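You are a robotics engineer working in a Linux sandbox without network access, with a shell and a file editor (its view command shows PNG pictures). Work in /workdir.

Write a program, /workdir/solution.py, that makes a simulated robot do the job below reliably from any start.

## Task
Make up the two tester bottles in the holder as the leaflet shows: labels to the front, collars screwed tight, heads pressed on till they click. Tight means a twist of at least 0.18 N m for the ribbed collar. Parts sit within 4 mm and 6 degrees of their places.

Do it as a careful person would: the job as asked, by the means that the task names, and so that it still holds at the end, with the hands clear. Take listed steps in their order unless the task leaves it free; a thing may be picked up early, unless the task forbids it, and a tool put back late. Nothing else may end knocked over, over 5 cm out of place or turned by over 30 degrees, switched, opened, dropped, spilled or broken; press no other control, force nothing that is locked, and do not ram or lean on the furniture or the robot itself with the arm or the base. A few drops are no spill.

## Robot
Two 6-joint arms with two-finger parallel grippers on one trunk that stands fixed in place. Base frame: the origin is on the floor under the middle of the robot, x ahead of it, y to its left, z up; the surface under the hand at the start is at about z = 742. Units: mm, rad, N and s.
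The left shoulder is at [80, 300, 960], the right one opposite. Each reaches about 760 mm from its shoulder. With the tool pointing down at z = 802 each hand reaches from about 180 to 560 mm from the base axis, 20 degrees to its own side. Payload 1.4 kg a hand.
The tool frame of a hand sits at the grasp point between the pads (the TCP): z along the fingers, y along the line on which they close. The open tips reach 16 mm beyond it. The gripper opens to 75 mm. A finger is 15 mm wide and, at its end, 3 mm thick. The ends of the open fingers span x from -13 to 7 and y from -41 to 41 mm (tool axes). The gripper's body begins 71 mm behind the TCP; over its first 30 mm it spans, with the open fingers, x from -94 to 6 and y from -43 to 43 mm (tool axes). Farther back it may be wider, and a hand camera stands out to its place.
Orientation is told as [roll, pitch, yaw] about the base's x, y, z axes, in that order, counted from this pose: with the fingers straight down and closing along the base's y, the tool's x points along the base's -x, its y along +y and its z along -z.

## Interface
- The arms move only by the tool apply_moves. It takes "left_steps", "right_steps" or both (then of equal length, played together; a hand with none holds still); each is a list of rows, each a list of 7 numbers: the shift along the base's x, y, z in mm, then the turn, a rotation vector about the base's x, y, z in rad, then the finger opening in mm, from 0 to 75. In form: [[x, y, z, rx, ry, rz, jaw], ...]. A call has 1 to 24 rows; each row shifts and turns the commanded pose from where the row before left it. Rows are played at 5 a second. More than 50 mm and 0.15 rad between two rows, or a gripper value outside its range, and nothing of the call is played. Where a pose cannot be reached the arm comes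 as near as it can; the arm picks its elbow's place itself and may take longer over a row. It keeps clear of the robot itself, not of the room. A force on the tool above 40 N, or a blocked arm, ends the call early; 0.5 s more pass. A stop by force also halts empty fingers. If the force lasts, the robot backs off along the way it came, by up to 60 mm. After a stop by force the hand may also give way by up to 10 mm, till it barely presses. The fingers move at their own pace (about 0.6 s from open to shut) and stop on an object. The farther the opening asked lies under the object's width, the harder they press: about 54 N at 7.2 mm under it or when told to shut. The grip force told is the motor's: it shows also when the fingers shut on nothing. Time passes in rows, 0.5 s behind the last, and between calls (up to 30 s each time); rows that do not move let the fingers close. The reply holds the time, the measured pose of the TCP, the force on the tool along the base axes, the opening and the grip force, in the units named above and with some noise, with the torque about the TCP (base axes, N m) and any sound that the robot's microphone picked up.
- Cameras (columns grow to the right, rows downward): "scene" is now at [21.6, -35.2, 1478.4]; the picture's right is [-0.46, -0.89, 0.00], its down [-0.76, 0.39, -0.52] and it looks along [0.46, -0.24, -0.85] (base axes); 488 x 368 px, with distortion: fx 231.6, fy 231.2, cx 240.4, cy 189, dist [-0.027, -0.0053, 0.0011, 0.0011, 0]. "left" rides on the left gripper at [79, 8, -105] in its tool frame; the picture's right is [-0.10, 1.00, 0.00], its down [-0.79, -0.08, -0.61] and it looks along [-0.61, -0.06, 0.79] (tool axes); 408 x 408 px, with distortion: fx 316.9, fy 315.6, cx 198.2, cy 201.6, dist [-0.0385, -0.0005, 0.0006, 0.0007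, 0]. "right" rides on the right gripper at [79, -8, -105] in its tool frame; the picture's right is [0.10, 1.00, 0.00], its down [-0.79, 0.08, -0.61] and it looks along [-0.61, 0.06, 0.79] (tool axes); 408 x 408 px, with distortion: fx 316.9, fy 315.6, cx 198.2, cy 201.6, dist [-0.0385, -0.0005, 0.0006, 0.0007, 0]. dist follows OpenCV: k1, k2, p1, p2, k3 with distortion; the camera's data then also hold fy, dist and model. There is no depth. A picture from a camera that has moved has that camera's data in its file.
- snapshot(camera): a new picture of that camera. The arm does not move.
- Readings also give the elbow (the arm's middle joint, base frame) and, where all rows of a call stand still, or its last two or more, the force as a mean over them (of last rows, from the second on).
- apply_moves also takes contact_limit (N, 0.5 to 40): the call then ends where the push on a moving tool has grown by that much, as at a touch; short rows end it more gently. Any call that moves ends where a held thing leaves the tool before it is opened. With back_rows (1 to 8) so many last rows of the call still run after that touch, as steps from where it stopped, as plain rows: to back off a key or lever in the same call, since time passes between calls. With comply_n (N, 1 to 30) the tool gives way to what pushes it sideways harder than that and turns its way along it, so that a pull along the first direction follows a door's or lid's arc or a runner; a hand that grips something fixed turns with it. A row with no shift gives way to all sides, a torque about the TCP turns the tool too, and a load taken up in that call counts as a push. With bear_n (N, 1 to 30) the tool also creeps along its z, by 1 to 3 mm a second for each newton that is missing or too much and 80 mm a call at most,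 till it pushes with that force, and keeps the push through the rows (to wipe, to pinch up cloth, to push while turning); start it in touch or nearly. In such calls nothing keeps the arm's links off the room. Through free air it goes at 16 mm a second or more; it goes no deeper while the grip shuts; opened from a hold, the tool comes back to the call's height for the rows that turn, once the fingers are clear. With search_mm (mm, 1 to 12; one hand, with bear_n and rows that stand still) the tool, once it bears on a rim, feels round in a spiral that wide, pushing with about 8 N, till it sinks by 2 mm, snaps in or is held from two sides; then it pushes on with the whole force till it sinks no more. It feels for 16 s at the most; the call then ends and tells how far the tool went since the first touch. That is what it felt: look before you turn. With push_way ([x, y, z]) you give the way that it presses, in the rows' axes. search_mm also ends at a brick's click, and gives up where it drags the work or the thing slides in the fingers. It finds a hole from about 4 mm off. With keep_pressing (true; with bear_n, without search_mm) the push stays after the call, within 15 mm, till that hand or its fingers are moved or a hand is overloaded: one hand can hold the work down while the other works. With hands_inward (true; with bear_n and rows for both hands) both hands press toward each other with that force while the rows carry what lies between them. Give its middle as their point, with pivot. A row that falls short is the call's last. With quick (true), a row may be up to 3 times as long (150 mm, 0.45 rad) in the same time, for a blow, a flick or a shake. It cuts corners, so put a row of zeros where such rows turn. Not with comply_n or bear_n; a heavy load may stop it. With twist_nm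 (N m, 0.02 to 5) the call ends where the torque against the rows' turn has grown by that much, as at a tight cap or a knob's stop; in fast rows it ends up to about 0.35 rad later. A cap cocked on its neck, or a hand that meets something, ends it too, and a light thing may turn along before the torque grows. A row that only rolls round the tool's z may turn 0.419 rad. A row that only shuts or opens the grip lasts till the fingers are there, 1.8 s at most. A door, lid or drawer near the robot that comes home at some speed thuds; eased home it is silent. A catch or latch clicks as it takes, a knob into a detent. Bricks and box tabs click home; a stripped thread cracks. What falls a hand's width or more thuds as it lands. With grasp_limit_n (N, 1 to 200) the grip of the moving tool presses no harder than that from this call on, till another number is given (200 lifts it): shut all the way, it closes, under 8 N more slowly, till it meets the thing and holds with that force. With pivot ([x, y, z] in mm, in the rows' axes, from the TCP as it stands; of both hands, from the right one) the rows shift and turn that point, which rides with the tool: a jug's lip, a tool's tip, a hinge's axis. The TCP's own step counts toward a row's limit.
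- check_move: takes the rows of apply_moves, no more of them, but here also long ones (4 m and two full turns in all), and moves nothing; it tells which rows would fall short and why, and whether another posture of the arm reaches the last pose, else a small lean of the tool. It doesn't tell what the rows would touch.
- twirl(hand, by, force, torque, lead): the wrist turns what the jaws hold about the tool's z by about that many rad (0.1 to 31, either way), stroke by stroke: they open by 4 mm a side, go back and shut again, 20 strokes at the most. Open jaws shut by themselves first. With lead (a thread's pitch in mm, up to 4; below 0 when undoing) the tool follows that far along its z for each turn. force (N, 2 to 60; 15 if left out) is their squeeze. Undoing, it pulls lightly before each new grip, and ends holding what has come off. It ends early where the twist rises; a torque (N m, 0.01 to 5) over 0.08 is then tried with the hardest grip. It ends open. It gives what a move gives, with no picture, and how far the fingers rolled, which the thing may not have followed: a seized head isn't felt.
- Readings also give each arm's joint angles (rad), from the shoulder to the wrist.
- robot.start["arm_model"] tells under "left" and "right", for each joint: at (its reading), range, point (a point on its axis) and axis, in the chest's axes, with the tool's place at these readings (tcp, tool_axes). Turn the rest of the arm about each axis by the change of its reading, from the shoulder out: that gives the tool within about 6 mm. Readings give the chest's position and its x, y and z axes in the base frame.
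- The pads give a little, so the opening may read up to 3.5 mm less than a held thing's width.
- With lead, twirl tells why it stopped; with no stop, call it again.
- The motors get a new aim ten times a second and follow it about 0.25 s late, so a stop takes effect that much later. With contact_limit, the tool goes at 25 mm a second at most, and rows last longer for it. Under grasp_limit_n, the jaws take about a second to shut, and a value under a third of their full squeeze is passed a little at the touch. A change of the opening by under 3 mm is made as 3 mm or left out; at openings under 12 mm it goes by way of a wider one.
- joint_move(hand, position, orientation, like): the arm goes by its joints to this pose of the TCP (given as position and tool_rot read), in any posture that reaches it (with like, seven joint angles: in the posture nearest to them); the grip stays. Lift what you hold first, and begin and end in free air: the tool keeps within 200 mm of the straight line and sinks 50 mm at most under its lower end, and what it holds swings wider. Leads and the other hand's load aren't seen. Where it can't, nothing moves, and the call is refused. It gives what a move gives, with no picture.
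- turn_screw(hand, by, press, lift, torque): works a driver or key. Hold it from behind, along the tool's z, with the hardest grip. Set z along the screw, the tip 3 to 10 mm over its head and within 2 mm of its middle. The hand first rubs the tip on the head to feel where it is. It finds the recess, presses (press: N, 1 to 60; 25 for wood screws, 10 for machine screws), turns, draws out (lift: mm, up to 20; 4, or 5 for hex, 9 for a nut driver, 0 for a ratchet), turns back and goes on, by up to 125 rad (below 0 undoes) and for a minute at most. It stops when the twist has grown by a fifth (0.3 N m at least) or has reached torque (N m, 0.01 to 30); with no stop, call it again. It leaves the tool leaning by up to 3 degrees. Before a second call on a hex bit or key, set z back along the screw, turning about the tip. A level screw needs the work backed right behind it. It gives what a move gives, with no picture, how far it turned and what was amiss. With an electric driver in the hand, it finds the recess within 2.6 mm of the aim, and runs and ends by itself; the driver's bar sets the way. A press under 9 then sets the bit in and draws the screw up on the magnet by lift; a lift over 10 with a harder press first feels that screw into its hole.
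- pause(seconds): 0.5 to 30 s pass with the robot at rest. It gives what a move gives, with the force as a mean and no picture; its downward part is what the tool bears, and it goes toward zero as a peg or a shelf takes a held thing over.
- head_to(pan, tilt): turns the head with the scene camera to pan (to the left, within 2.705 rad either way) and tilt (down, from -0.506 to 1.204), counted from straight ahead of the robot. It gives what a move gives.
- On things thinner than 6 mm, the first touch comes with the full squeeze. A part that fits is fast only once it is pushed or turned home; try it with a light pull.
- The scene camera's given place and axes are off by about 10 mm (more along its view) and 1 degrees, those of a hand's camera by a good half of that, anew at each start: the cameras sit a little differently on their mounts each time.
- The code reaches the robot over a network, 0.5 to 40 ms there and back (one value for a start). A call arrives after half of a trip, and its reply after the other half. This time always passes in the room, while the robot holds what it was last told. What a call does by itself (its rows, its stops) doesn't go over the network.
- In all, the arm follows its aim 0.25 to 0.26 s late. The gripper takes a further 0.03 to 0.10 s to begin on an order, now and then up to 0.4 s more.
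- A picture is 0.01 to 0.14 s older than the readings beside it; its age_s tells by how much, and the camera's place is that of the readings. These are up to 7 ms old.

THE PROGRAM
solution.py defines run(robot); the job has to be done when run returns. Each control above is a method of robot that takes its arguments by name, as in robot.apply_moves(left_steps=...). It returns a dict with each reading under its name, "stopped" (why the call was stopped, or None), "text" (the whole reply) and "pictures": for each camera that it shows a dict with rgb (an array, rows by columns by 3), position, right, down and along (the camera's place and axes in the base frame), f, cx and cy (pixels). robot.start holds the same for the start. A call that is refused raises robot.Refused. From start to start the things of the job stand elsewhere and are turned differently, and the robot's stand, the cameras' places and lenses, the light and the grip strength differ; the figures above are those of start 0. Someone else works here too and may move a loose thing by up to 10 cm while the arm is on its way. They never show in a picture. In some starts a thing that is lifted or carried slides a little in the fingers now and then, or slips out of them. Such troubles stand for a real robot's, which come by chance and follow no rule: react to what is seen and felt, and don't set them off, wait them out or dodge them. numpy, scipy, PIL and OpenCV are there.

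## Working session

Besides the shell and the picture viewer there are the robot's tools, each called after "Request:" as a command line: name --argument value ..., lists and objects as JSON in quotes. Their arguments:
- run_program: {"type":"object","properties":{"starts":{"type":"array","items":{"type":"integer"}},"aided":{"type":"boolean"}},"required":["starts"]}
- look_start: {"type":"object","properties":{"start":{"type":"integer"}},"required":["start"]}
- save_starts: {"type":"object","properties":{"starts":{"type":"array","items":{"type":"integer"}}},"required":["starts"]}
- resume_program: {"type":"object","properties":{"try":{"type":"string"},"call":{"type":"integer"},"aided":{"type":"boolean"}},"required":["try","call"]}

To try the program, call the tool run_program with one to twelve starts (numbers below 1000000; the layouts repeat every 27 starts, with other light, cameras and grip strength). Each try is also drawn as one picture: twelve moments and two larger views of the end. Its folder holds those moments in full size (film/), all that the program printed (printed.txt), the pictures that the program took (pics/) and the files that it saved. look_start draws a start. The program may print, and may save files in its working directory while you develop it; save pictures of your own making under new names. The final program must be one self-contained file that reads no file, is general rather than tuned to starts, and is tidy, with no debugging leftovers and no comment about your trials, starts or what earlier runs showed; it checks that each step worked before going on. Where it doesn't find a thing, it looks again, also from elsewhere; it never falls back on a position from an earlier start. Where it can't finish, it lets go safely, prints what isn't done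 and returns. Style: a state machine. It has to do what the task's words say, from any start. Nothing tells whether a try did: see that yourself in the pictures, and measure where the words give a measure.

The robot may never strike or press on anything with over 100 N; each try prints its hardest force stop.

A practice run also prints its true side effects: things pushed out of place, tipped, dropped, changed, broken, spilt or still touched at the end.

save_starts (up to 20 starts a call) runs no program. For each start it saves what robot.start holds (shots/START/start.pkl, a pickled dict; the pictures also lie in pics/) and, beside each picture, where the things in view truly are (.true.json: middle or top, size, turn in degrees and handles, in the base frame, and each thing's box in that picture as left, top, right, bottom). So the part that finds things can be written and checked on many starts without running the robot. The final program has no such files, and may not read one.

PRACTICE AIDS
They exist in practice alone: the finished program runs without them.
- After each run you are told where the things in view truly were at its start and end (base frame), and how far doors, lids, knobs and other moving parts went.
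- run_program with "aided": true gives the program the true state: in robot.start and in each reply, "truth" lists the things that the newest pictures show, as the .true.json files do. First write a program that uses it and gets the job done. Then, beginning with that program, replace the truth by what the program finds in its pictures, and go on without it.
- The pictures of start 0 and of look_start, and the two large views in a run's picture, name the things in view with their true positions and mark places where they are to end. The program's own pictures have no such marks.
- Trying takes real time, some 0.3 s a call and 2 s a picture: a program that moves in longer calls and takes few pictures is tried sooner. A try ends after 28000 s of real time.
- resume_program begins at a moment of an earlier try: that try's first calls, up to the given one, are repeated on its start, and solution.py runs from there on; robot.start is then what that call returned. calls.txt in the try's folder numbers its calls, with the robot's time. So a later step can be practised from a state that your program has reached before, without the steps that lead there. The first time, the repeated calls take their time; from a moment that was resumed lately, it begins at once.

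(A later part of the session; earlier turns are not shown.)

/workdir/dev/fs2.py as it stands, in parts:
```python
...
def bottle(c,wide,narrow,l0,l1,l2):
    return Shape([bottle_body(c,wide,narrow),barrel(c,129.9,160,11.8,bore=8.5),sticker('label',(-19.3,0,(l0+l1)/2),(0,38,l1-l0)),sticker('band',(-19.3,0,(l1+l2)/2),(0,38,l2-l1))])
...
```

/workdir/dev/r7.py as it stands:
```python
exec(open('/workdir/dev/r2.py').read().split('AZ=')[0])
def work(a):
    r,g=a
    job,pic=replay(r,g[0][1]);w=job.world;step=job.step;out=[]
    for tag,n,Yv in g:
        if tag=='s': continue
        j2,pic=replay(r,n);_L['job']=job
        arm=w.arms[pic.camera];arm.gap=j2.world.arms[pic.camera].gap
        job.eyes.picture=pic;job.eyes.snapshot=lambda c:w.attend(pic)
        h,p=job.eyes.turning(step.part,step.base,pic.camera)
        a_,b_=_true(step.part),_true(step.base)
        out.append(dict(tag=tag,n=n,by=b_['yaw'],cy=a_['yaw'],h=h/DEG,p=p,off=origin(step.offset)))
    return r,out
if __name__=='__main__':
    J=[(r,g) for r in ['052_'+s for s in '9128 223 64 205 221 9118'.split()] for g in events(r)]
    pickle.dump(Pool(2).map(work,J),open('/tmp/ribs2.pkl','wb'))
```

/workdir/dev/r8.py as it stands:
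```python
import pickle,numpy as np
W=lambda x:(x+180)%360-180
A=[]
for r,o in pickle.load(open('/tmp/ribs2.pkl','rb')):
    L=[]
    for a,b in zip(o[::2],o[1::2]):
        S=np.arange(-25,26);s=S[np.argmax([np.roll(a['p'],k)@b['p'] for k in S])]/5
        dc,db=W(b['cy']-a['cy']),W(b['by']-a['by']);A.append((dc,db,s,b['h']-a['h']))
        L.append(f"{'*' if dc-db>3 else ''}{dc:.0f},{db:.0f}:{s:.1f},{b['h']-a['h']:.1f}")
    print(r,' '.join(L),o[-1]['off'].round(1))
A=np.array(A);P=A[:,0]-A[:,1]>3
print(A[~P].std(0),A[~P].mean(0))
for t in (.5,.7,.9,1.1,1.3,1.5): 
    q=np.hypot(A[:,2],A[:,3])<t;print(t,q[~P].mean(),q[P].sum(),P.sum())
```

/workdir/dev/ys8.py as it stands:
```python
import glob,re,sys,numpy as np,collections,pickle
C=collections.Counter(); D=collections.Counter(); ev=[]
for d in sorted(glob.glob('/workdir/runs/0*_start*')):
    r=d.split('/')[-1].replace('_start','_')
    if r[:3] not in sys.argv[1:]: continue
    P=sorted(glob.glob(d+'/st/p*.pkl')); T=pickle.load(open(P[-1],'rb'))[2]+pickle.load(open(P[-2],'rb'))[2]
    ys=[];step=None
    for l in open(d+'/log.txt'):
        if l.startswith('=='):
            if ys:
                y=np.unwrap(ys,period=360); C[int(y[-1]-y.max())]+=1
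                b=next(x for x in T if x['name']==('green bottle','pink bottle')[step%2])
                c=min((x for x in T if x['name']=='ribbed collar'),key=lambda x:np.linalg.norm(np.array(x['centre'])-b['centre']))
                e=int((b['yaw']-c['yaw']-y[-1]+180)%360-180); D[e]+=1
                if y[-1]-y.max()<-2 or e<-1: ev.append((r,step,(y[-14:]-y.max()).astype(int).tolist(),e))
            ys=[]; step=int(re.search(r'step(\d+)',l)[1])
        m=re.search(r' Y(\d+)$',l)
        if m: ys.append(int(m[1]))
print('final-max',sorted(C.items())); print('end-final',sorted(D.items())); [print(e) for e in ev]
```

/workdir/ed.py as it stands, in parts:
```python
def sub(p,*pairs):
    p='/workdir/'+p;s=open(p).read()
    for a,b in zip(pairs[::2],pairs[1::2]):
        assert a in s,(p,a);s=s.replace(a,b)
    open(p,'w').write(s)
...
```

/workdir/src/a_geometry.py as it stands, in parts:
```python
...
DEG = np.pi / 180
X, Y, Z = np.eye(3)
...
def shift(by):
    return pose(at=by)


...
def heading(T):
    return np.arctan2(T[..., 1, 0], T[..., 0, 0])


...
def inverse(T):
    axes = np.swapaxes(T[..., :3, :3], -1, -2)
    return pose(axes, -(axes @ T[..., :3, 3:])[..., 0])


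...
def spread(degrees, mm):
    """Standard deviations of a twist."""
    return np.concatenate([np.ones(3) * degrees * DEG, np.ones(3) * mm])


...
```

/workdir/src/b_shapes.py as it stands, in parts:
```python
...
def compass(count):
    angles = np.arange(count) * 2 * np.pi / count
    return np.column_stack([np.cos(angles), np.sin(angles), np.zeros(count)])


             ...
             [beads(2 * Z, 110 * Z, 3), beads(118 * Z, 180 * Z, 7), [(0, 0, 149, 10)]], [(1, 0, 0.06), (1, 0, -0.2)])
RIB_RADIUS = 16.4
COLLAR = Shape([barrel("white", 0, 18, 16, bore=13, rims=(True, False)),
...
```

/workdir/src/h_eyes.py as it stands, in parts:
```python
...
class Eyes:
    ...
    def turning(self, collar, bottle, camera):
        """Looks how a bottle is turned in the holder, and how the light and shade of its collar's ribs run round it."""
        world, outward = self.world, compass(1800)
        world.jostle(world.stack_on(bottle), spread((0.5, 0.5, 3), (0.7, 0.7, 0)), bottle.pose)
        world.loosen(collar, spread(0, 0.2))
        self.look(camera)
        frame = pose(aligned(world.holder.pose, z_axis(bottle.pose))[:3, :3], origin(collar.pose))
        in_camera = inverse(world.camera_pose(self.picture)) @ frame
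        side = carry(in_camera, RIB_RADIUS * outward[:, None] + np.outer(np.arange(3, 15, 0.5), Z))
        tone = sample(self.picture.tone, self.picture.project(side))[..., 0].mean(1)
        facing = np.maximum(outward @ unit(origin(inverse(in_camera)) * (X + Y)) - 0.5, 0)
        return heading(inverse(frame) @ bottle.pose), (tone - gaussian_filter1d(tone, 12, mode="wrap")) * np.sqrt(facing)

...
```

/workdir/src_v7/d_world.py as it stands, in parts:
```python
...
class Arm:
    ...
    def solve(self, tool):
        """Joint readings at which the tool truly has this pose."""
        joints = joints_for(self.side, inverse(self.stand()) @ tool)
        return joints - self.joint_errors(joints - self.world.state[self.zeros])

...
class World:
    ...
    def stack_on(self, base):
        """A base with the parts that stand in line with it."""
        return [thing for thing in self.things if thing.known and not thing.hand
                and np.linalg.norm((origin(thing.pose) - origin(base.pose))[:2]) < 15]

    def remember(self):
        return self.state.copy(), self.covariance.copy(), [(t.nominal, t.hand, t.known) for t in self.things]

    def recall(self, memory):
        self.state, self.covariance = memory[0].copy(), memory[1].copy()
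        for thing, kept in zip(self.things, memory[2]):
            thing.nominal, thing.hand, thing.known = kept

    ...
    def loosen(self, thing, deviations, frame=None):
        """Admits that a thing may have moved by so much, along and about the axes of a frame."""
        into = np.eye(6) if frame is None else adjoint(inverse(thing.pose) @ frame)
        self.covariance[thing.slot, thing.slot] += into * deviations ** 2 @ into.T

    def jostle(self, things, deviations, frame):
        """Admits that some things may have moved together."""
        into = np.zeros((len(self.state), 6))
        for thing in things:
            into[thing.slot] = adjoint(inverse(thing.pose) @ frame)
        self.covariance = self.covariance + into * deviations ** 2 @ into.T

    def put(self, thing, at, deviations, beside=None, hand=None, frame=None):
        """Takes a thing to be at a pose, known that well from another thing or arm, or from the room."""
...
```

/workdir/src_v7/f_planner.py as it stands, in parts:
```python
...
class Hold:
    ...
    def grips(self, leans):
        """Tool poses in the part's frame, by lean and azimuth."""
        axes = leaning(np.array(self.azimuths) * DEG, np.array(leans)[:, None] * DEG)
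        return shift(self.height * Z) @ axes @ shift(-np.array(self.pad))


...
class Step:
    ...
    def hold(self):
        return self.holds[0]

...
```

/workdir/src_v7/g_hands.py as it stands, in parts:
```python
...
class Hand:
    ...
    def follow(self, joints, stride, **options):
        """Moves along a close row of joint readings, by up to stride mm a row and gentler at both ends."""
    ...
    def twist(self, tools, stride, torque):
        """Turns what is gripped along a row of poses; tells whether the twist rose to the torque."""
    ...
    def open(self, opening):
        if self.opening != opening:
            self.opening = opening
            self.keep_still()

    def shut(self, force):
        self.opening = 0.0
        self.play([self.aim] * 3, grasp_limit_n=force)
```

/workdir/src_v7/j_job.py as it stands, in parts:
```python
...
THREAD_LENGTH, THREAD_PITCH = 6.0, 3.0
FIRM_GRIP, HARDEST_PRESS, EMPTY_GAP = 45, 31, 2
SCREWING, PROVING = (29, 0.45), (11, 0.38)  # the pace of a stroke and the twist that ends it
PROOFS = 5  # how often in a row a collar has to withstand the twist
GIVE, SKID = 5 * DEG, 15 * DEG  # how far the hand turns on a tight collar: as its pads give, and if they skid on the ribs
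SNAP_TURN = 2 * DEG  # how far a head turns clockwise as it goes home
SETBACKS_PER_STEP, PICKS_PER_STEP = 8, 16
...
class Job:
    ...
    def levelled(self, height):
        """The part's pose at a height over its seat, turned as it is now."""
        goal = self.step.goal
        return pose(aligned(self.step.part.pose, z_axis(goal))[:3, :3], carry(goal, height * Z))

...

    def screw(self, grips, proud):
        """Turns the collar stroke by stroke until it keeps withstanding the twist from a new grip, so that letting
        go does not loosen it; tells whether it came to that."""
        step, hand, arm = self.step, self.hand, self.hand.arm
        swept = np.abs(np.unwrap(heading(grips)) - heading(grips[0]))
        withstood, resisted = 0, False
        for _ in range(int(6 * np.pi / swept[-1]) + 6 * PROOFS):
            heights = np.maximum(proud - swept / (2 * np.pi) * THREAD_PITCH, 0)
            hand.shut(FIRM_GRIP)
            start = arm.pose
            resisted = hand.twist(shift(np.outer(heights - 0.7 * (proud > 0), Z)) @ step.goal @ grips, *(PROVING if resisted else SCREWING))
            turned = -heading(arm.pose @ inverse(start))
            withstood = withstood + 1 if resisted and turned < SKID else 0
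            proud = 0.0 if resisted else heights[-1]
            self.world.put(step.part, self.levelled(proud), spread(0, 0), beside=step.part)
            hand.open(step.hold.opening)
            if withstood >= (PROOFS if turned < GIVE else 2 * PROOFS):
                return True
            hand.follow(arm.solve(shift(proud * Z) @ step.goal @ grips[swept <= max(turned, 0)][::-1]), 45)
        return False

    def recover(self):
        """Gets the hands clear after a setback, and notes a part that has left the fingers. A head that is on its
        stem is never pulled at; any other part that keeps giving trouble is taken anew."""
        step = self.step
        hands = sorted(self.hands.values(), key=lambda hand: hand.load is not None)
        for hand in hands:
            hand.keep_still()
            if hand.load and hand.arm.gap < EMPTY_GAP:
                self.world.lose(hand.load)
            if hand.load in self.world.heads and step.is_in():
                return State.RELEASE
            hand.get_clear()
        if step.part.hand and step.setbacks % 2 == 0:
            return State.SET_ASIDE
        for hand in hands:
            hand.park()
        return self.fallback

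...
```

```bash
cd /workdir && cat > /tmp/e.py <<'E'
from ed import sub
sub('src/h_eyes.py','''        world, outward = self.world, compass(1800)
        world.jostle(world.stack_on(bottle), spread((0.5, 0.5, 3), (0.7, 0.7, 0)), bottle.pose)
        world.loosen(collar, spread(0, 0.2))
''','''        world, memory, outward = self.world, self.world.remember(), compass(1800)
        world.jostle(world.stack_on(bottle), spread((0.7, 0.7, 3), (1.2, 1.2, 0.3)), bottle.pose)
        world.loosen(collar, spread(0, 0.4))
''','''        return heading(inverse(frame) @ bottle.pose), (tone''','''        angle = heading(inverse(frame) @ bottle.pose)
        world.recall(memory)
        return angle, (tone''')
sub('dev/r7.py',"step=job.step;out=[]\n","step=job.step;out=[]\n    w.put(step.part,job.levelled(0),spread(0,0),beside=step.part)\n")
E
PYTHONPATH=. python3 /tmp/e.py; python3 dev/r7.py; python3 dev/r8.py
```

```text
052_9128 0,0:0.4,0.2 1,1:0.4,0.5 0,0:0.4,-0.2 1,0:-0.4,-0.4 0,0:0.0,-0.4 0,0:0.2,-0.0 1,0:0.2,0.3 0,0:-0.6,-0.4 1,0:0.6,0.1 0,0:-1.0,-0.1 0,0:0.0,-0.1 1,0:-0.6,0.4 0,0:-0.2,0.2 0,0:-0.2,0.1 [0. 0. 0.]
052_9128 0,0:-0.4,-0.1 0,0:0.2,-0.7 0,0:-0.2,-1.0 0,0:0.0,-0.9 0,0:0.4,-0.5 0,0:0.4,-0.6 0,0:0.0,0.1 0,0:-0.4,1.0 0,0:-0.6,0.2 0,0:-0.4,-0.8 0,0:-0.2,0.1 0,0:0.0,-0.3 0,0:0.0,-0.1 0,0:0.2,-0.2 [0. 0. 0.]
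052_223 0,0:-0.4,-0.0 0,0:-0.6,0.0 0,0:-1.0,-0.1 0,0:-1.6,-1.9 0,0:-0.6,-0.1 0,1:0.6,-0.6 0,0:-0.8,0.4 *21,3:0.6,3.3 0,0:0.0,-0.0 0,0:-1.6,-0.2 0,0:-0.2,-0.1 0,0:-0.4,-2.0 *29,2:-1.0,-0.6 0,0:0.2,-0.3 [0. 0. 0.]
052_223 0,-1:-0.8,0.1 1,1:0.6,1.7 0,1:0.6,1.3 0,0:-0.4,0.8 0,1:0.2,1.2 1,1:0.2,1.2 1,1:0.4,2.0 1,0:0.2,-0.1 0,0:0.0,1.3 0,0:0.8,1.2 0,0:0.2,-0.6 0,0:-0.2,0.9 -1,-1:-0.8,1.0 0,0:0.2,-0.4 [0. 0. 0.]
052_64 0,0:-0.2,-0.2 0,0:0.0,-0.0 0,0:0.2,-0.1 0,0:0.2,-0.1 0,0:-0.4,-0.2 0,0:0.2,-0.2 -1,-1:-0.6,-0.8 0,0:0.4,-0.0 0,0:-0.4,-0.2 0,0:-0.4,-0.1 0,0:-0.2,-0.0 0,0:0.0,-0.1 0,0:-0.2,-0.2 0,0:0.0,-0.0 [0. 0. 0.]
052_64 0,0:-0.8,0.0 0,0:0.0,0.0 0,0:-0.2,-0.0 0,0:0.2,-0.0 0,0:0.4,0.0 0,0:-0.4,-0.0 0,0:-0.2,-0.1 0,0:0.0,0.0 0,0:-0.4,0.0 0,0:-0.2,0.0 0,0:-0.2,0.1 0,0:0.0,0.1 0,0:0.0,0.1 0,0:0.0,-0.1 [0. 0. 0.]
052_205 0,0:0.4,0.0 0,0:0.4,0.2 0,0:0.6,0.1 0,0:0.4,0.1 0,0:1.8,-0.1 0,0:0.4,-0.0 0,0:0.6,0.3 0,-1:0.8,-0.2 0,1:0.2,0.2 0,1:0.6,0.2 0,0:0.4,0.2 0,0:0.4,0.1 *33,2:3.0,1.9 0,0:1.2,0.1 [0. 0. 0.]
052_205 0,0:0.4,0.0 0,0:-0.2,1.9 0,1:0.2,0.1 0,0:0.2,-1.1 2,2:1.6,2.9 0,-1:-0.4,2.1 0,0:-0.4,-0.2 0,0:0.2,-0.4 0,0:0.2,0.0 0,0:0.4,-0.9 0,0:0.2,2.1 1,0:-0.4,0.0 0,0:-0.4,-0.1 1,0:-0.2,0.2 [0. 0. 0.]
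052_221 0,0:0.0,0.1 0,0:0.0,-0.3 0,0:0.6,0.1 0,0:0.2,0.3 1,1:1.0,0.6 1,0:0.8,0.9 0,0:0.2,-0.3 0,0:0.0,1.9 0,0:-0.4,0.8 1,0:-0.4,-0.4 0,0:0.0,-0.1 0,-1:-0.6,0.0 0,0:-0.2,0.1 0,0:-1.0,-0.2 [0. 0. 0.]
052_221 0,0:-0.2,0.1 0,0:0.0,-0.2 0,0:0.2,-0.7 0,0:0.0,-0.1 0,0:0.2,-0.0 0,0:0.0,-0.2 0,0:-0.6,-0.3 1,0:-0.2,-0.7 1,0:0.0,0.1 0,0:0.0,-0.0 0,0:0.2,-0.5 0,0:-1.0,-0.3 0,0:0.8,0.1 0,1:0.8,-0.0 [0. 0. 0.]
052_9118 *13,-1:-3.8,-0.9 0,-1:0.2,-0.1 0,0:1.0,-0.4 *8,3:-1.2,1.1 0,0:-0.2,-0.3 0,0:1.2,0.2 0,0:0.2,-0.3 *14,2:4.0,2.4 0,0:-0.4,0.2 0,0:0.6,0.1 0,0:0.2,-0.1 0,0:0.6,-0.2 0,0:0.4,0.6 0,0:1.0,0.4 [0. 0. 0.]
052_9118 *29,2:-1.6,2.7 0,-1:1.2,-0.7 0,0:0.2,0.1 0,0:-0.4,-0.1 *36,3:-4.8,4.7 1,1:0.6,-0.0 0,0:-0.4,-0.2 0,0:1.0,-0.3 0,0:0.4,-0.1 0,0:0.2,-0.4 0,0:-0.2,-0.5 0,0:-0.4,-0.7 0,0:0.0,-0.1 0,0:0.2,0.2 [0. 0. 0.]
[0.36395183 0.39285613 0.52424797 0.63726222] [0.10625    0.04375    0.04375    0.04420735]
0.5 0.5375 0 8
0.7 0.66875 0 8
0.9 0.775 0 8
1.1 0.8625 0 8
1.3 0.9125 1 8
1.5 0.93125 1 8
```

```bash
cd /workdir && cat > dev/r9.py <<'E'
import re,glob,sys,numpy as np
for d in sorted(glob.glob('/workdir/runs/0*_start*/log.txt')):
    if d.split('/')[-2][:3] not in sys.argv[1:]: continue
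    on=False;S=[]
    for l in list(open(d))+['==']:
        if l.startswith('=='):
            if S: print(d.split('/')[-2][:3],d.split('/')[-2][9:],''.join(S),f' th{th}')
            on='TIGHTEN' in l;S=[];y0=None;th=-720;seen=False;continue
        m=on and re.match(r"   c(\d+) t\d+ (\w) n(\d+) d\[(.*?)\] r\[(.*?)\] j(\d+) (.*?)-> \[(.*?)\] F\[(.*?)\] M\[(.*?)\] g(\S+)/(\S+) .* Y(\d+)",l)
        if on and l.startswith('@@ shift'): S.append('{'+l.split()[2]+'}')
        if not m: continue
        k='s' if 'grasp' in m[7] else 't' if 'twist' in m[7] else 'o' if not np.any(np.array(m[4].split()+m[5].split(),float)) else 'm'
        y=int(m[13]);dy=0 if y0 is None else (y-y0+180)%360-180;y0=y;th+=dy
        seen|='torque grew' in l
        if not seen: continue
        if k in 'so' and dy<-3: S.append(f'({k}{dy})')
        if k=='t' and 'torque grew' not in l: S.append('!')
        if k=='m': S.append(f"{float(m[5].split()[2]):.0f} ")
E
python3 dev/r9.py 052 039 038 | cut -c1-200
```

```text
038 56 81 12 14 1 6 1 0   th20
038 56 (o-7)82 (s-9)11 (s-16)16 30 1 2 1 (s-5)-0   th30
038 83 78 (s-10)(o-14)7 (o-7)15 (s-6)(o-8)15 11 4 7 9 4 10 11 11 3 16 6 2 2 1 -0   th44
038 83 (o-6)81 (s-5)(o-19)9 22 4 6 8 10 3 2 3 -0   th19
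038 84 76 2 2 3 (s-4)-0   th14
038 84 81 8 (s-6)2 (o-6)12 9 2 2 1 -0   th19
038 85 (o-25)81 27 3 1 (o-36)2 34 (s-9)10 3 (s-8)4 1 -0   th12
038 85 0 4 (s-9)3 0   th15
038 86 86 2 2 1 -0   th16
038 86 84 2 2 3 -0   th18
038 87 81 2 1 2 0   th20
038 87 78 (s-6)3 3 3 -0   th14
038 88 92 2 2 1 -0   th18
038 88 80 3 1 2 -0   th16
038 89 83 7 3 8 4 2 2 16 1 0 2 9 1 1 1 -0   th40
038 89 83 (s-6)1 (s-9)(o-22)11 !76 5 6 2 6 6 6 2 4 1 6 6 5 5 5 8 5 5 3 -0   th55
038 90 76 (s-25)(o-18)21 24 2 (s-7)2 2 -0   th15
038 90 80 2 2 2 7 32 1 1 2 0   th54
038 91 82 14 2 2 1 (s-19)18 17 1 1 1 -0   th19
038 91 80 4 1 2 -0   th19
038 92 81 3 10 (o-22)2 21 9 13 4 1 1 -0   th21
038 92 79 2 2 1 -0   th20
038 93 (o-8)79 12 2 2 15 2 1 2 -0   th31
038 93 (o-6)87 14 4 2 3 6 2 (s-4)2 (s-20)(o-16)13 17 3 4 2 0   th17
039 100 77 4 4 2 5 8 (s-12)6 2 4 6 2 7 3 2 2 16 3 2 8 1 1 1 -0   th44
039 100 (o-41)55 26 (s-4)9 (s-6)3 (s-9)(o-7)10 13 (s-9)18 (s-12)8 (s-6)8 2 2 (s-10)9 3 3 1 -0   th17
039 101 80 (s-9)9 (s-4)4 10 1 16 1 2 1 0   th32
039 101 80 (s-11)9 4 6 6 6 12 2 2 3 -0   th29
039 102 77 7 4 4 5 -0   th21
039 102 92 4 1 3 -0   th19
039 103 (o-7)94 3 2 2 -0   th14
039 103 80 (s-5)2 (s-11)(o-6)22 (s-6)14 (s-24)33 (s-5)1 5 1 0   th20
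039 104 88 (s-5)0 1 3 (s-10)12 (s-5)5 (s-10)17 (s-8)(o-13)4 16 5 1 2 -0   th19
039 104 (o-13)81 20 2 3 26 2 1 4 -0   th52
039 105 76 4 4 4 -0   th18
039 105 90 3 3 1 0   th16
039 94 77 4 1 1 -0   th17
039 94 83 (s-7)2 (s-5)6 (s-8)8 (s-6)4 5 (s-4)2 (s-4)-0   th10
039 95 80 6 (o-33)0 28 5 1 2 -0   th16
039 95 (o-21)83 18 9 (s-21)20 8 10 13 32 0 2 8 1 2 1 -0   th43
039 96 (o-28)40 29 (s-6)4 3 1 -0   th15
039 96 80 2 3 1 -0   th19
039 97 76 3 1 2 -0   th15
039 97 80 2 (o-31)1 30 4 2 1 -0   th18
039 98 78 (s-20)18 15 1 2 2 -0   th22
039 98 (o-15)78 (s-14)(o-14)28 18 5 2 3 7 1 3 5 -0   th25
039 99 81 2 3 1 -0   th20
039 99 (o-5)81 (s-9)9 (s-4)4 3 2 0   th15
052 205 79 6 2 1 12 10 10 2 (s-5)4 4 4 7 (s-10)(o-31)0 -0   th10
052 205 79 3 5 1 1 2 2 1 6 1 3 6 7 -0   th34
052 221 79 (s-7)6 9 9 10 12 14 16 17 18 18 3 1 -0   th25
052 221 78 4 5 9 16 2 1 3 2 2 2 16 1 0   th44
052 223 87 (s-5)12 14 18 (s-9)12 (s-13)13 (s-16)16 (s-14)(o-18)14 22 17 2 2 (o-27)4 -0   th11
052 223 100 2 2 1 2 1 2 2 1 2 1 1 2 -0   th23
052 64 88 2 2 1 1 1 1 1 1 1 1 1 1 -0   th17
052 64 87 3 2 2 2 (s-6)1 3 1 1 2 3 1 1 -0   th20
052 9118 (o-14)97 9 (s-12)18 (s-14)(o-5)20 10 5 1 (o-12)2 (s-8)23 (s-12)12 1 (s-8)21 (s-9)10 (s-4)-0   th9
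052 9118 (o-27)81 38 2 (s-16)12 (o-33)3 34 3 (s-6)3 4 (s-5)2 2 2 4 -0   th30
052 9128 77 4 3 3 4 4 7 1 2 24 1 1 1 -0   th49
052 9128 82 2 1 2 (s-8)9 6 9 3 1 2 (s-28)21 (s-4)12 10 -0   th25
```

```bash
cd /workdir && cat > /tmp/e.py <<'E'
from ed import sub
s=open('src/j_job.py').read()
old=s[s.index("    def screw(self"):s.index("    def recover(self")]
sub('src/j_job.py',old,'''    def screw(self, grips, proud):
        """Turns the collar stroke by stroke until it keeps withstanding the twist from a new grip and is seen to stay
        as the fingers let go; tells whether it came to that. The longer it has withstood, the more the pads may skid."""
        step, hand, arm = self.step, self.hand, self.hand.arm
        swept, withstood = np.abs(np.unwrap(heading(grips)) - heading(grips[0])), []
        for _ in range(int(6 * np.pi / swept[-1]) + 10 * PROOFS):
            heights = np.maximum(proud - swept / (2 * np.pi) * THREAD_PITCH, 0)
            hand.shut(FIRM_GRIP)
            start = arm.pose
            resisted = hand.twist(shift(np.outer(heights - 0.7 * (proud > 0), Z)) @ step.goal @ grips, *(PROVING if withstood else SCREWING))
            turned = -heading(arm.pose @ inverse(start))
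            withstood, proud = ([*withstood, turned], 0.0) if resisted else ([], heights[-1])
            self.world.put(step.part, self.levelled(proud), spread(0, 0), beside=step.part)
            leeway = SKID * len(withstood)
            if len(withstood) > PROOFS and max(withstood[-PROOFS:]) < leeway and self.spring_back() < STILL + leeway / 40:
                return True
            hand.open(step.hold.opening)
            hand.follow(arm.solve(shift(proud * Z) @ step.goal @ grips[swept <= max(turned, 0)][::-1]), 45)
        return False

    def spring_back(self):
        """Lets go of a tight collar and sees how far its ribs and the bottle turn at that."""
        step, hand = self.step, self.hand
        angle, ribs = self.eyes.turning(step.part, step.base, hand.arm.name)
        hand.open(step.hold.opening)
        new_angle, new_ribs = self.eyes.turning(step.part, step.base, hand.arm.name)
        reach = len(ribs) // RIBS // 2
        slip = max(range(-reach, reach), key=lambda places: np.roll(ribs, places) @ new_ribs)
        return np.hypot(2 * np.pi * slip / len(ribs), new_angle - angle)

''',
s[s.index("PROOFS = 5"):s.index("SNAP_TURN =")],'''PROOFS = 3  # how often in a row a tight collar has to withstand the twist anew
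SKID = 1 * DEG  # how far the hand may turn in such a proof, for each stroke that the collar has withstood
STILL = 0.6 * DEG  # a collar that seems to turn less than this has stayed
''')
sub('src/b_shapes.py','RIB_RADIUS = 16.4','RIBS, RIB_RADIUS = 36, 16.4')
sub('src/h_eyes.py','compass(1800)','compass(50 * RIBS)')
E
PYTHONPATH=. python3 /tmp/e.py; echo "_wrap(Job, 'spring_back', lambda j, r: _L['f'] and log(f'@@ shift {r / DEG:.1f}'))" >> dev/z_dev.py; ./mk.sh
```

```text
(no output)
```

Request:
run_program --starts '[223,9118,221,224,225,226,227,228]' --aided true

```text
start 223: the program ran to its end; ended at 825 s after 550 calls; force stops 0; side effects: none; picture: runs/053_start223/film.png
truly, at the start (base frame, mm): green bottle middle [517.0, -28.0, 830.0], turned -110.0 degrees; green neck ring middle [439.0, 117.0, 755.0], turned 18.0 degrees; pump middle [421.0, -430.0, 855.0], turned -104.0 degrees; pink bottle middle [552.0, 66.0, 830.0], turned -110.0 degrees; pink neck ring middle [441.0, -22.0, 756.0], turned -74.0 degrees; pump middle [404.0, -498.0, 855.0], turned -104.0 degrees; ribbed collar middle [346.0, -367.0, 760.0], turned -104.0 degrees; pump head middle [322.0, -468.0, 761.0], turned -83.0 degrees; ribbed collar middle [334.0, -417.0, 760.0], turned -104.0 degrees; pump head middle [297.0, -511.0, 761.0], turned -104.0 degrees; pump board middle [366.0, -452.0, 826.0], turned -104.0 degrees; bottle holder middle [398.0, -197.0, 768.0], turned -104.0 degrees; bottle board middle [497.0, 33.0, 746.0], turned -110.0 degrees
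truly, at the end (base frame, mm): green bottle middle [415.0, -150.0, 834.0], turned -104.0 degrees; green neck ring middle [414.0, -150.0, 888.0], turned -29.0 degrees; pump middle [416.0, -150.0, 859.0], turned -61.0 degrees; pink bottle middle [390.0, -248.0, 834.0], turned -104.0 degrees; pink neck ring middle [390.0, -247.0, 888.0], turned -95.0 degrees; pump middle [391.0, -247.0, 859.0], turned -73.0 degrees; ribbed collar middle [415.0, -150.0, 909.0], turned -35.0 degrees; pump head middle [403.0, -147.0, 954.0], turned -104.0 degrees; ribbed collar middle [390.0, -248.0, 909.0], turned -47.0 degrees; pump head middle [379.0, -244.0, 953.0], turned -104.0 degrees; pump board middle [366.0, -452.0, 826.0], turned -104.0 degrees; teal t-shirt middle [530.0, -708.0, 770.0], its own corners (two of the hem, then the upper outer ends) [[586.0, -740.0, 744.0], [579.0, -649.0, 744.0], [557.0, -615.0, 743.0], [553.0, -798.0, 743.0]], the middle of its top edge [438.0, -663.0, 744.0], 20% lying open; bottle holder middle [398.0, -197.0, 768.0], turned -104.0 degrees
green ring for the green bottle: it is not where it was
Both testers are made up.

start 9118: the program ran to its end; ended at 955 s after 681 calls; force stops 0; side effects: none; picture: runs/053_start9118/film.png
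truly, at the start (base frame, mm): green bottle middle [556.0, 198.0, 834.0], turned -176.0 degrees; green neck ring middle [630.0, 236.0, 752.0], turned -33.0 degrees; pump middle [624.0, -190.0, 859.0], turned -84.0 degrees; pink bottle middle [549.0, 349.0, 834.0], turned 33.0 degrees; pink neck ring middle [436.0, 238.0, 760.0], turned 25.0 degrees; pump middle [632.0, -259.0, 859.0], turned -84.0 degrees; ribbed collar middle [532.0, -156.0, 764.0], turned -84.0 degrees; pump head middle [530.0, -259.0, 765.0], turned -84.0 degrees; ribbed collar middle [537.0, -208.0, 764.0], turned -84.0 degrees; pump head middle [543.0, -313.0, 765.0], turned 59.0 degrees; bottle board middle [505.0, 266.0, 750.0], turned -79.0 degrees
truly, at the end (base frame, mm): green bottle middle [517.0, 67.0, 838.0], turned -82.0 degrees; green neck ring middle [516.0, 68.0, 892.0], turned -46.0 degrees; pump middle [517.0, 68.0, 863.0], turned -53.0 degrees; pink bottle middle [531.0, -30.0, 838.0], turned -82.0 degrees; pink neck ring middle [530.0, -29.0, 892.0], turned 27.0 degrees; pump middle [531.0, -31.0, 863.0], turned -67.0 degrees; ribbed collar middle [517.0, 67.0, 913.0], turned -89.0 degrees; pump head middle [504.0, 65.0, 957.0], turned -81.0 degrees; ribbed collar middle [531.0, -30.0, 913.0], turned -21.0 degrees; pump head middle [519.0, -33.0, 957.0], turned -81.0 degrees
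head for the green bottle: its nozzle points another way than it seemed
Both testers are made up.

start 221: the program ran to its end; ended at 840 s after 583 calls; force stops 0; side effects: none; picture: runs/053_start221/film.png
truly, at the start (base frame, mm): green bottle middle [518.0, 7.0, 826.0], turned -99.0 degrees; green neck ring middle [589.0, 35.0, 744.0], turned 28.0 degrees; pink bottle middle [533.0, 106.0, 826.0], turned -99.0 degrees; pink neck ring middle [405.0, 110.0, 749.0], turned 148.0 degrees; pump middle [453.0, -474.0, 851.0], turned -99.0 degrees; ribbed collar middle [383.0, -349.0, 756.0], turned -99.0 degrees; pump head middle [355.0, -448.0, 757.0], turned -99.0 degrees; ribbed collar middle [376.0, -400.0, 756.0], turned -99.0 degrees; pump head middle [348.0, -497.0, 757.0], turned -99.0 degrees; pump board middle [411.0, -432.0, 822.0], turned -99.0 degrees; bottle holder middle [420.0, -175.0, 764.0], turned -99.0 degrees; bottle board middle [486.0, 62.0, 742.0], turned -99.0 degrees
truly, at the end (base frame, mm): green bottle middle [432.0, -126.0, 830.0], turned -100.0 degrees; green neck ring middle [431.0, -127.0, 884.0], turned 44.0 degrees; pump middle [432.0, -126.0, 855.0], turned -59.0 degrees; pink bottle middle [417.0, -226.0, 830.0], turned -100.0 degrees; pink neck ring middle [417.0, -227.0, 884.0], turned 153.0 degrees; pump middle [418.0, -226.0, 855.0], turned -41.0 degrees; ribbed collar middle [432.0, -126.0, 905.0], turned -59.0 degrees; pump head middle [420.0, -124.0, 949.0], turned -99.0 degrees; ribbed collar middle [417.0, -226.0, 905.0], turned -47.0 degrees; pump head middle [405.0, -223.0, 949.0], turned -100.0 degrees; pump board middle [411.0, -432.0, 822.0], turned -99.0 degrees
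green ring for the green bottle: it is not where it was
Both testers are made up.

start 224: the program ran to its end; ended at 776 s after 529 calls; force stops 0; side effects: none; picture: runs/053_start224/film.png
truly, at the start (base frame, mm): green bottle middle [541.0, 99.0, 834.0], turned -76.0 degrees; green neck ring middle [408.0, 175.0, 759.0], turned -86.0 degrees; pump middle [520.0, -314.0, 859.0], turned -94.0 degrees; pink bottle middle [531.0, 203.0, 834.0], turned -92.0 degrees; pink neck ring middle [403.0, 103.0, 759.0], turned 174.0 degrees; pump middle [516.0, -384.0, 859.0], turned -94.0 degrees; ribbed collar middle [450.0, -264.0, 764.0], turned 24.0 degrees; pump head middle [416.0, -366.0, 765.0], turned -94.0 degrees; ribbed collar middle [432.0, -317.0, 764.0], turned -94.0 degrees; pump head middle [412.0, -416.0, 765.0], turned -94.0 degrees; bottle board middle [490.0, 155.0, 750.0], turned -92.0 degrees; pump board middle [470.0, -346.0, 830.0], turned -94.0 degrees
truly, at the end (base frame, mm): green bottle middle [458.0, -39.0, 838.0], turned -92.0 degrees; green neck ring middle [457.0, -39.0, 892.0], turned -80.0 degrees; pump middle [458.0, -39.0, 863.0], turned -61.0 degrees; pink bottle middle [453.0, -140.0, 838.0], turned -92.0 degrees; pink neck ring middle [454.0, -139.0, 892.0], turned 168.0 degrees; pump middle [454.0, -140.0, 863.0], turned -63.0 degrees; ribbed collar middle [453.0, -140.0, 913.0], turned 28.0 degrees; pump head middle [445.0, -39.0, 957.0], turned -92.0 degrees; ribbed collar middle [458.0, -39.0, 913.0], turned -129.0 degrees; pump head middle [441.0, -139.0, 957.0], turned -91.0 degrees; pump board middle [470.0, -346.0, 830.0], turned -94.0 degrees
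Both testers are made up.

start 225: the program ran to its end; ended at 792 s after 554 calls; force stops 0; side effects: none; picture: runs/053_start225/film.png
truly, at the start (base frame, mm): green bottle middle [527.0, 227.0, 834.0], turned 18.0 degrees; green neck ring middle [493.0, 358.0, 760.0], turned -84.0 degrees; pump middle [537.0, -184.0, 859.0], turned -92.0 degrees; pink bottle middle [551.0, 331.0, 834.0], turned -92.0 degrees; pink neck ring middle [616.0, 202.0, 752.0], turned -133.0 degrees; pump middle [534.0, -254.0, 859.0], turned -92.0 degrees; ribbed collar middle [471.0, -129.0, 764.0], turned -159.0 degrees; pump head middle [434.0, -238.0, 765.0], turned -92.0 degrees; ribbed collar middle [449.0, -189.0, 764.0], turned -92.0 degrees; pump head middle [432.0, -288.0, 765.0], turned -92.0 degrees; pump board middle [488.0, -217.0, 830.0], turned -92.0 degrees; teal t-shirt middle [699.0, -435.0, 774.0], its own corners (two of the hem, then the upper outer ends) [[761.0, -455.0, 748.0], [736.0, -367.0, 748.0], [707.0, -339.0, 747.0], [739.0, -519.0, 747.0]], the middle of its top edge [600.0, -409.0, 748.0], 20% lying open; bottle holder middle [468.0, 39.0, 772.0], turned -92.0 degrees; bottle board middle [509.0, 283.0, 750.0], turned -92.0 degrees
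truly, at the end (base frame, mm): green bottle middle [475.0, 88.0, 838.0], turned -93.0 degrees; green neck ring middle [474.0, 88.0, 892.0], turned -93.0 degrees; pump middle [476.0, 89.0, 863.0], turned -60.0 degrees; pink bottle middle [471.0, -11.0, 838.0], turned -93.0 degrees; pink neck ring middle [472.0, -10.0, 892.0], turned -163.0 degrees; pump middle [471.0, -11.0, 863.0], turned -64.0 degrees; ribbed collar middle [475.0, 88.0, 913.0], turned -177.0 degrees; pump head middle [463.0, 90.0, 957.0], turned -92.0 degrees; ribbed collar middle [471.0, -11.0, 913.0], turned -81.0 degrees; pump head middle [458.0, -10.0, 957.0], turned -93.0 degrees; bottle board middle [509.0, 283.0, 750.0], turned -92.0 degrees
Both testers are made up.

start 226: the program ran to its end; ended at 772 s after 532 calls; force stops 0; side effects: none; picture: runs/053_start226/film.png
truly, at the start (base frame, mm): green bottle middle [418.0, 378.0, 823.0], turned -79.0 degrees; green neck ring middle [336.0, 457.0, 749.0], turned -106.0 degrees; pump middle [548.0, -13.0, 848.0], turned -75.0 degrees; pink bottle middle [413.0, 470.0, 823.0], turned -162.0 degrees; pump middle [566.0, -80.0, 848.0], turned -75.0 degrees; ribbed collar middle [452.0, 6.0, 753.0], turned -75.0 degrees; pump head middle [465.0, -95.0, 754.0], turned -75.0 degrees; ribbed collar middle [465.0, -44.0, 753.0], turned -75.0 degrees; pump head middle [478.0, -144.0, 754.0], turned -75.0 degrees; bottle holder middle [416.0, 180.0, 761.0], turned -75.0 degrees; pump board middle [510.0, -59.0, 819.0], turned -75.0 degrees; bottle board middle [369.0, 420.0, 739.0], turned -79.0 degrees; teal t-shirt middle [776.0, -205.0, 763.0], its own corners (two of the hem, then the upper outer ends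) [[842.0, -206.0, 736.0], [792.0, -129.0, 736.0], [756.0, -111.0, 736.0], [840.0, -273.0, 736.0]], the middle of its top edge [675.0, -210.0, 737.0], 20% lying open
truly, at the end (base frame, mm): green bottle middle [408.0, 230.0, 827.0], turned -75.0 degrees; green neck ring middle [407.0, 229.0, 881.0], turned -151.0 degrees; pump middle [408.0, 230.0, 852.0], turned -35.0 degrees; pink bottle middle [433.0, 132.0, 827.0], turned -75.0 degrees; pink neck ring middle [432.0, 131.0, 881.0], turned -178.0 degrees; pump middle [434.0, 133.0, 852.0], turned -56.0 degrees; ribbed collar middle [408.0, 230.0, 902.0], turned -62.0 degrees; pump head middle [396.0, 226.0, 946.0], turned -75.0 degrees; ribbed collar middle [433.0, 132.0, 902.0], turned -82.0 degrees; pump head middle [421.0, 130.0, 946.0], turned -76.0 degrees; bottle board middle [369.0, 420.0, 739.0], turned -79.0 degrees; orange towel middle [528.0, 680.0, 761.0], its own corners [[604.0, 578.0, 736.0], [483.0, 677.0, 738.0], [558.0, 730.0, 772.0], [582.0, 614.0, 777.0]], 17% lying open
Both testers are made up.

start 227: the program ran to its end; ended at 884 s after 582 calls; force stops 0; side effects: none; picture: runs/053_start227/film.png
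truly, at the start (base frame, mm): green bottle middle [486.0, 157.0, 837.0], turned 48.0 degrees; green neck ring middle [577.0, 207.0, 755.0], turned -24.0 degrees; pump middle [555.0, -241.0, 861.0], turned -84.0 degrees; pink bottle middle [473.0, 233.0, 837.0], turned -21.0 degrees; pink neck ring middle [392.0, 145.0, 763.0], turned -30.0 degrees; pump middle [562.0, -310.0, 861.0], turned -84.0 degrees; ribbed collar middle [463.0, -207.0, 767.0], turned -84.0 degrees; pump head middle [461.0, -310.0, 768.0], turned -84.0 degrees; ribbed collar middle [469.0, -259.0, 767.0], turned -84.0 degrees; pump head middle [505.0, -354.0, 768.0], turned 61.0 degrees; bottle board middle [450.0, 231.0, 753.0], turned -84.0 degrees; pump board middle [511.0, -280.0, 833.0], turned -84.0 degrees; bottle holder middle [456.0, -30.0, 775.0], turned -84.0 degrees; orange towel middle [644.0, 447.0, 775.0], its own corners [[703.0, 333.0, 750.0], [599.0, 451.0, 752.0], [681.0, 491.0, 786.0], [687.0, 373.0, 791.0]], 17% lying open; teal t-shirt middle [751.0, -466.0, 776.0], its own corners (two of the hem, then the upper outer ends) [[816.0, -478.0, 750.0], [778.0, -394.0, 750.0], [745.0, -370.0, 750.0], [803.0, -544.0, 750.0]], the middle of its top edge [650.0, -455.0, 750.0], 20% lying open
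truly, at the end (base frame, mm): green bottle middle [455.0, 20.0, 841.0], turned -84.0 degrees; green neck ring middle [454.0, 20.0, 895.0], turned -48.0 degrees; pump middle [456.0, 20.0, 865.0], turned -51.0 degrees; pink bottle middle [466.0, -79.0, 841.0], turned -85.0 degrees; pink neck ring middle [465.0, -79.0, 895.0], turned -40.0 degrees; pump middle [465.0, -79.0, 865.0], turned -48.0 degrees; ribbed collar middle [466.0, -79.0, 916.0], turned -77.0 degrees; pump head middle [443.0, 19.0, 960.0], turned -85.0 degrees; ribbed collar middle [455.0, 20.0, 916.0], turned -132.0 degrees; pump head middle [452.0, -80.0, 960.0], turned -85.0 degrees
green bottle for the holder: it is not where it was
Both testers are made up.

start 228: the program ran to its end; ended at 840 s after 604 calls; force stops 0; side effects: none; picture: runs/053_start228/film.png
truly, at the start (base frame, mm): green bottle middle [489.0, 329.0, 823.0], turned -88.0 degrees; green neck ring middle [357.0, 357.0, 746.0], turned 15.0 degrees; pump middle [559.0, -69.0, 848.0], turned -73.0 degrees; pink bottle middle [499.0, 462.0, 823.0], turned -95.0 degrees; pink neck ring middle [434.0, 357.0, 749.0], turned -95.0 degrees; pump middle [579.0, -136.0, 848.0], turned -73.0 degrees; ribbed collar middle [478.0, -40.0, 753.0], turned 88.0 degrees; pump head middle [479.0, -155.0, 754.0], turned -73.0 degrees; ribbed collar middle [477.0, -103.0, 753.0], turned -73.0 degrees; pump head middle [494.0, -203.0, 754.0], turned -73.0 degrees; pump board middle [523.0, -117.0, 819.0], turned -73.0 degrees; bottle board middle [448.0, 378.0, 739.0], turned -88.0 degrees; teal t-shirt middle [782.0, -280.0, 763.0], its own corners (two of the hem, then the upper outer ends) [[848.0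, -286.0, 737.0], [803.0, -205.0, 737.0], [769.0, -184.0, 736.0], [841.0, -352.0, 736.0]], the middle of its top edge [681.0, -277.0, 737.0], 20% lying open
truly, at the end (base frame, mm): green bottle middle [447.0, 180.0, 827.0], turned -79.0 degrees; green neck ring middle [446.0, 179.0, 881.0], turned -9.0 degrees; pump middle [447.0, 180.0, 852.0], turned -35.0 degrees; pink bottle middle [465.0, 81.0, 827.0], turned -79.0 degrees; pink neck ring middle [464.0, 81.0, 881.0], turned -134.0 degrees; pump middle [465.0, 82.0, 852.0], turned -37.0 degrees; ribbed collar middle [447.0, 180.0, 902.0], turned 57.0 degrees; pump head middle [434.0, 177.0, 946.0], turned -78.0 degrees; ribbed collar middle [465.0, 81.0, 902.0], turned -61.0 degrees; pump head middle [452.0, 80.0, 946.0], turned -79.0 degrees; bottle board middle [448.0, 378.0, 739.0], turned -88.0 degrees
Both testers are made up.
```

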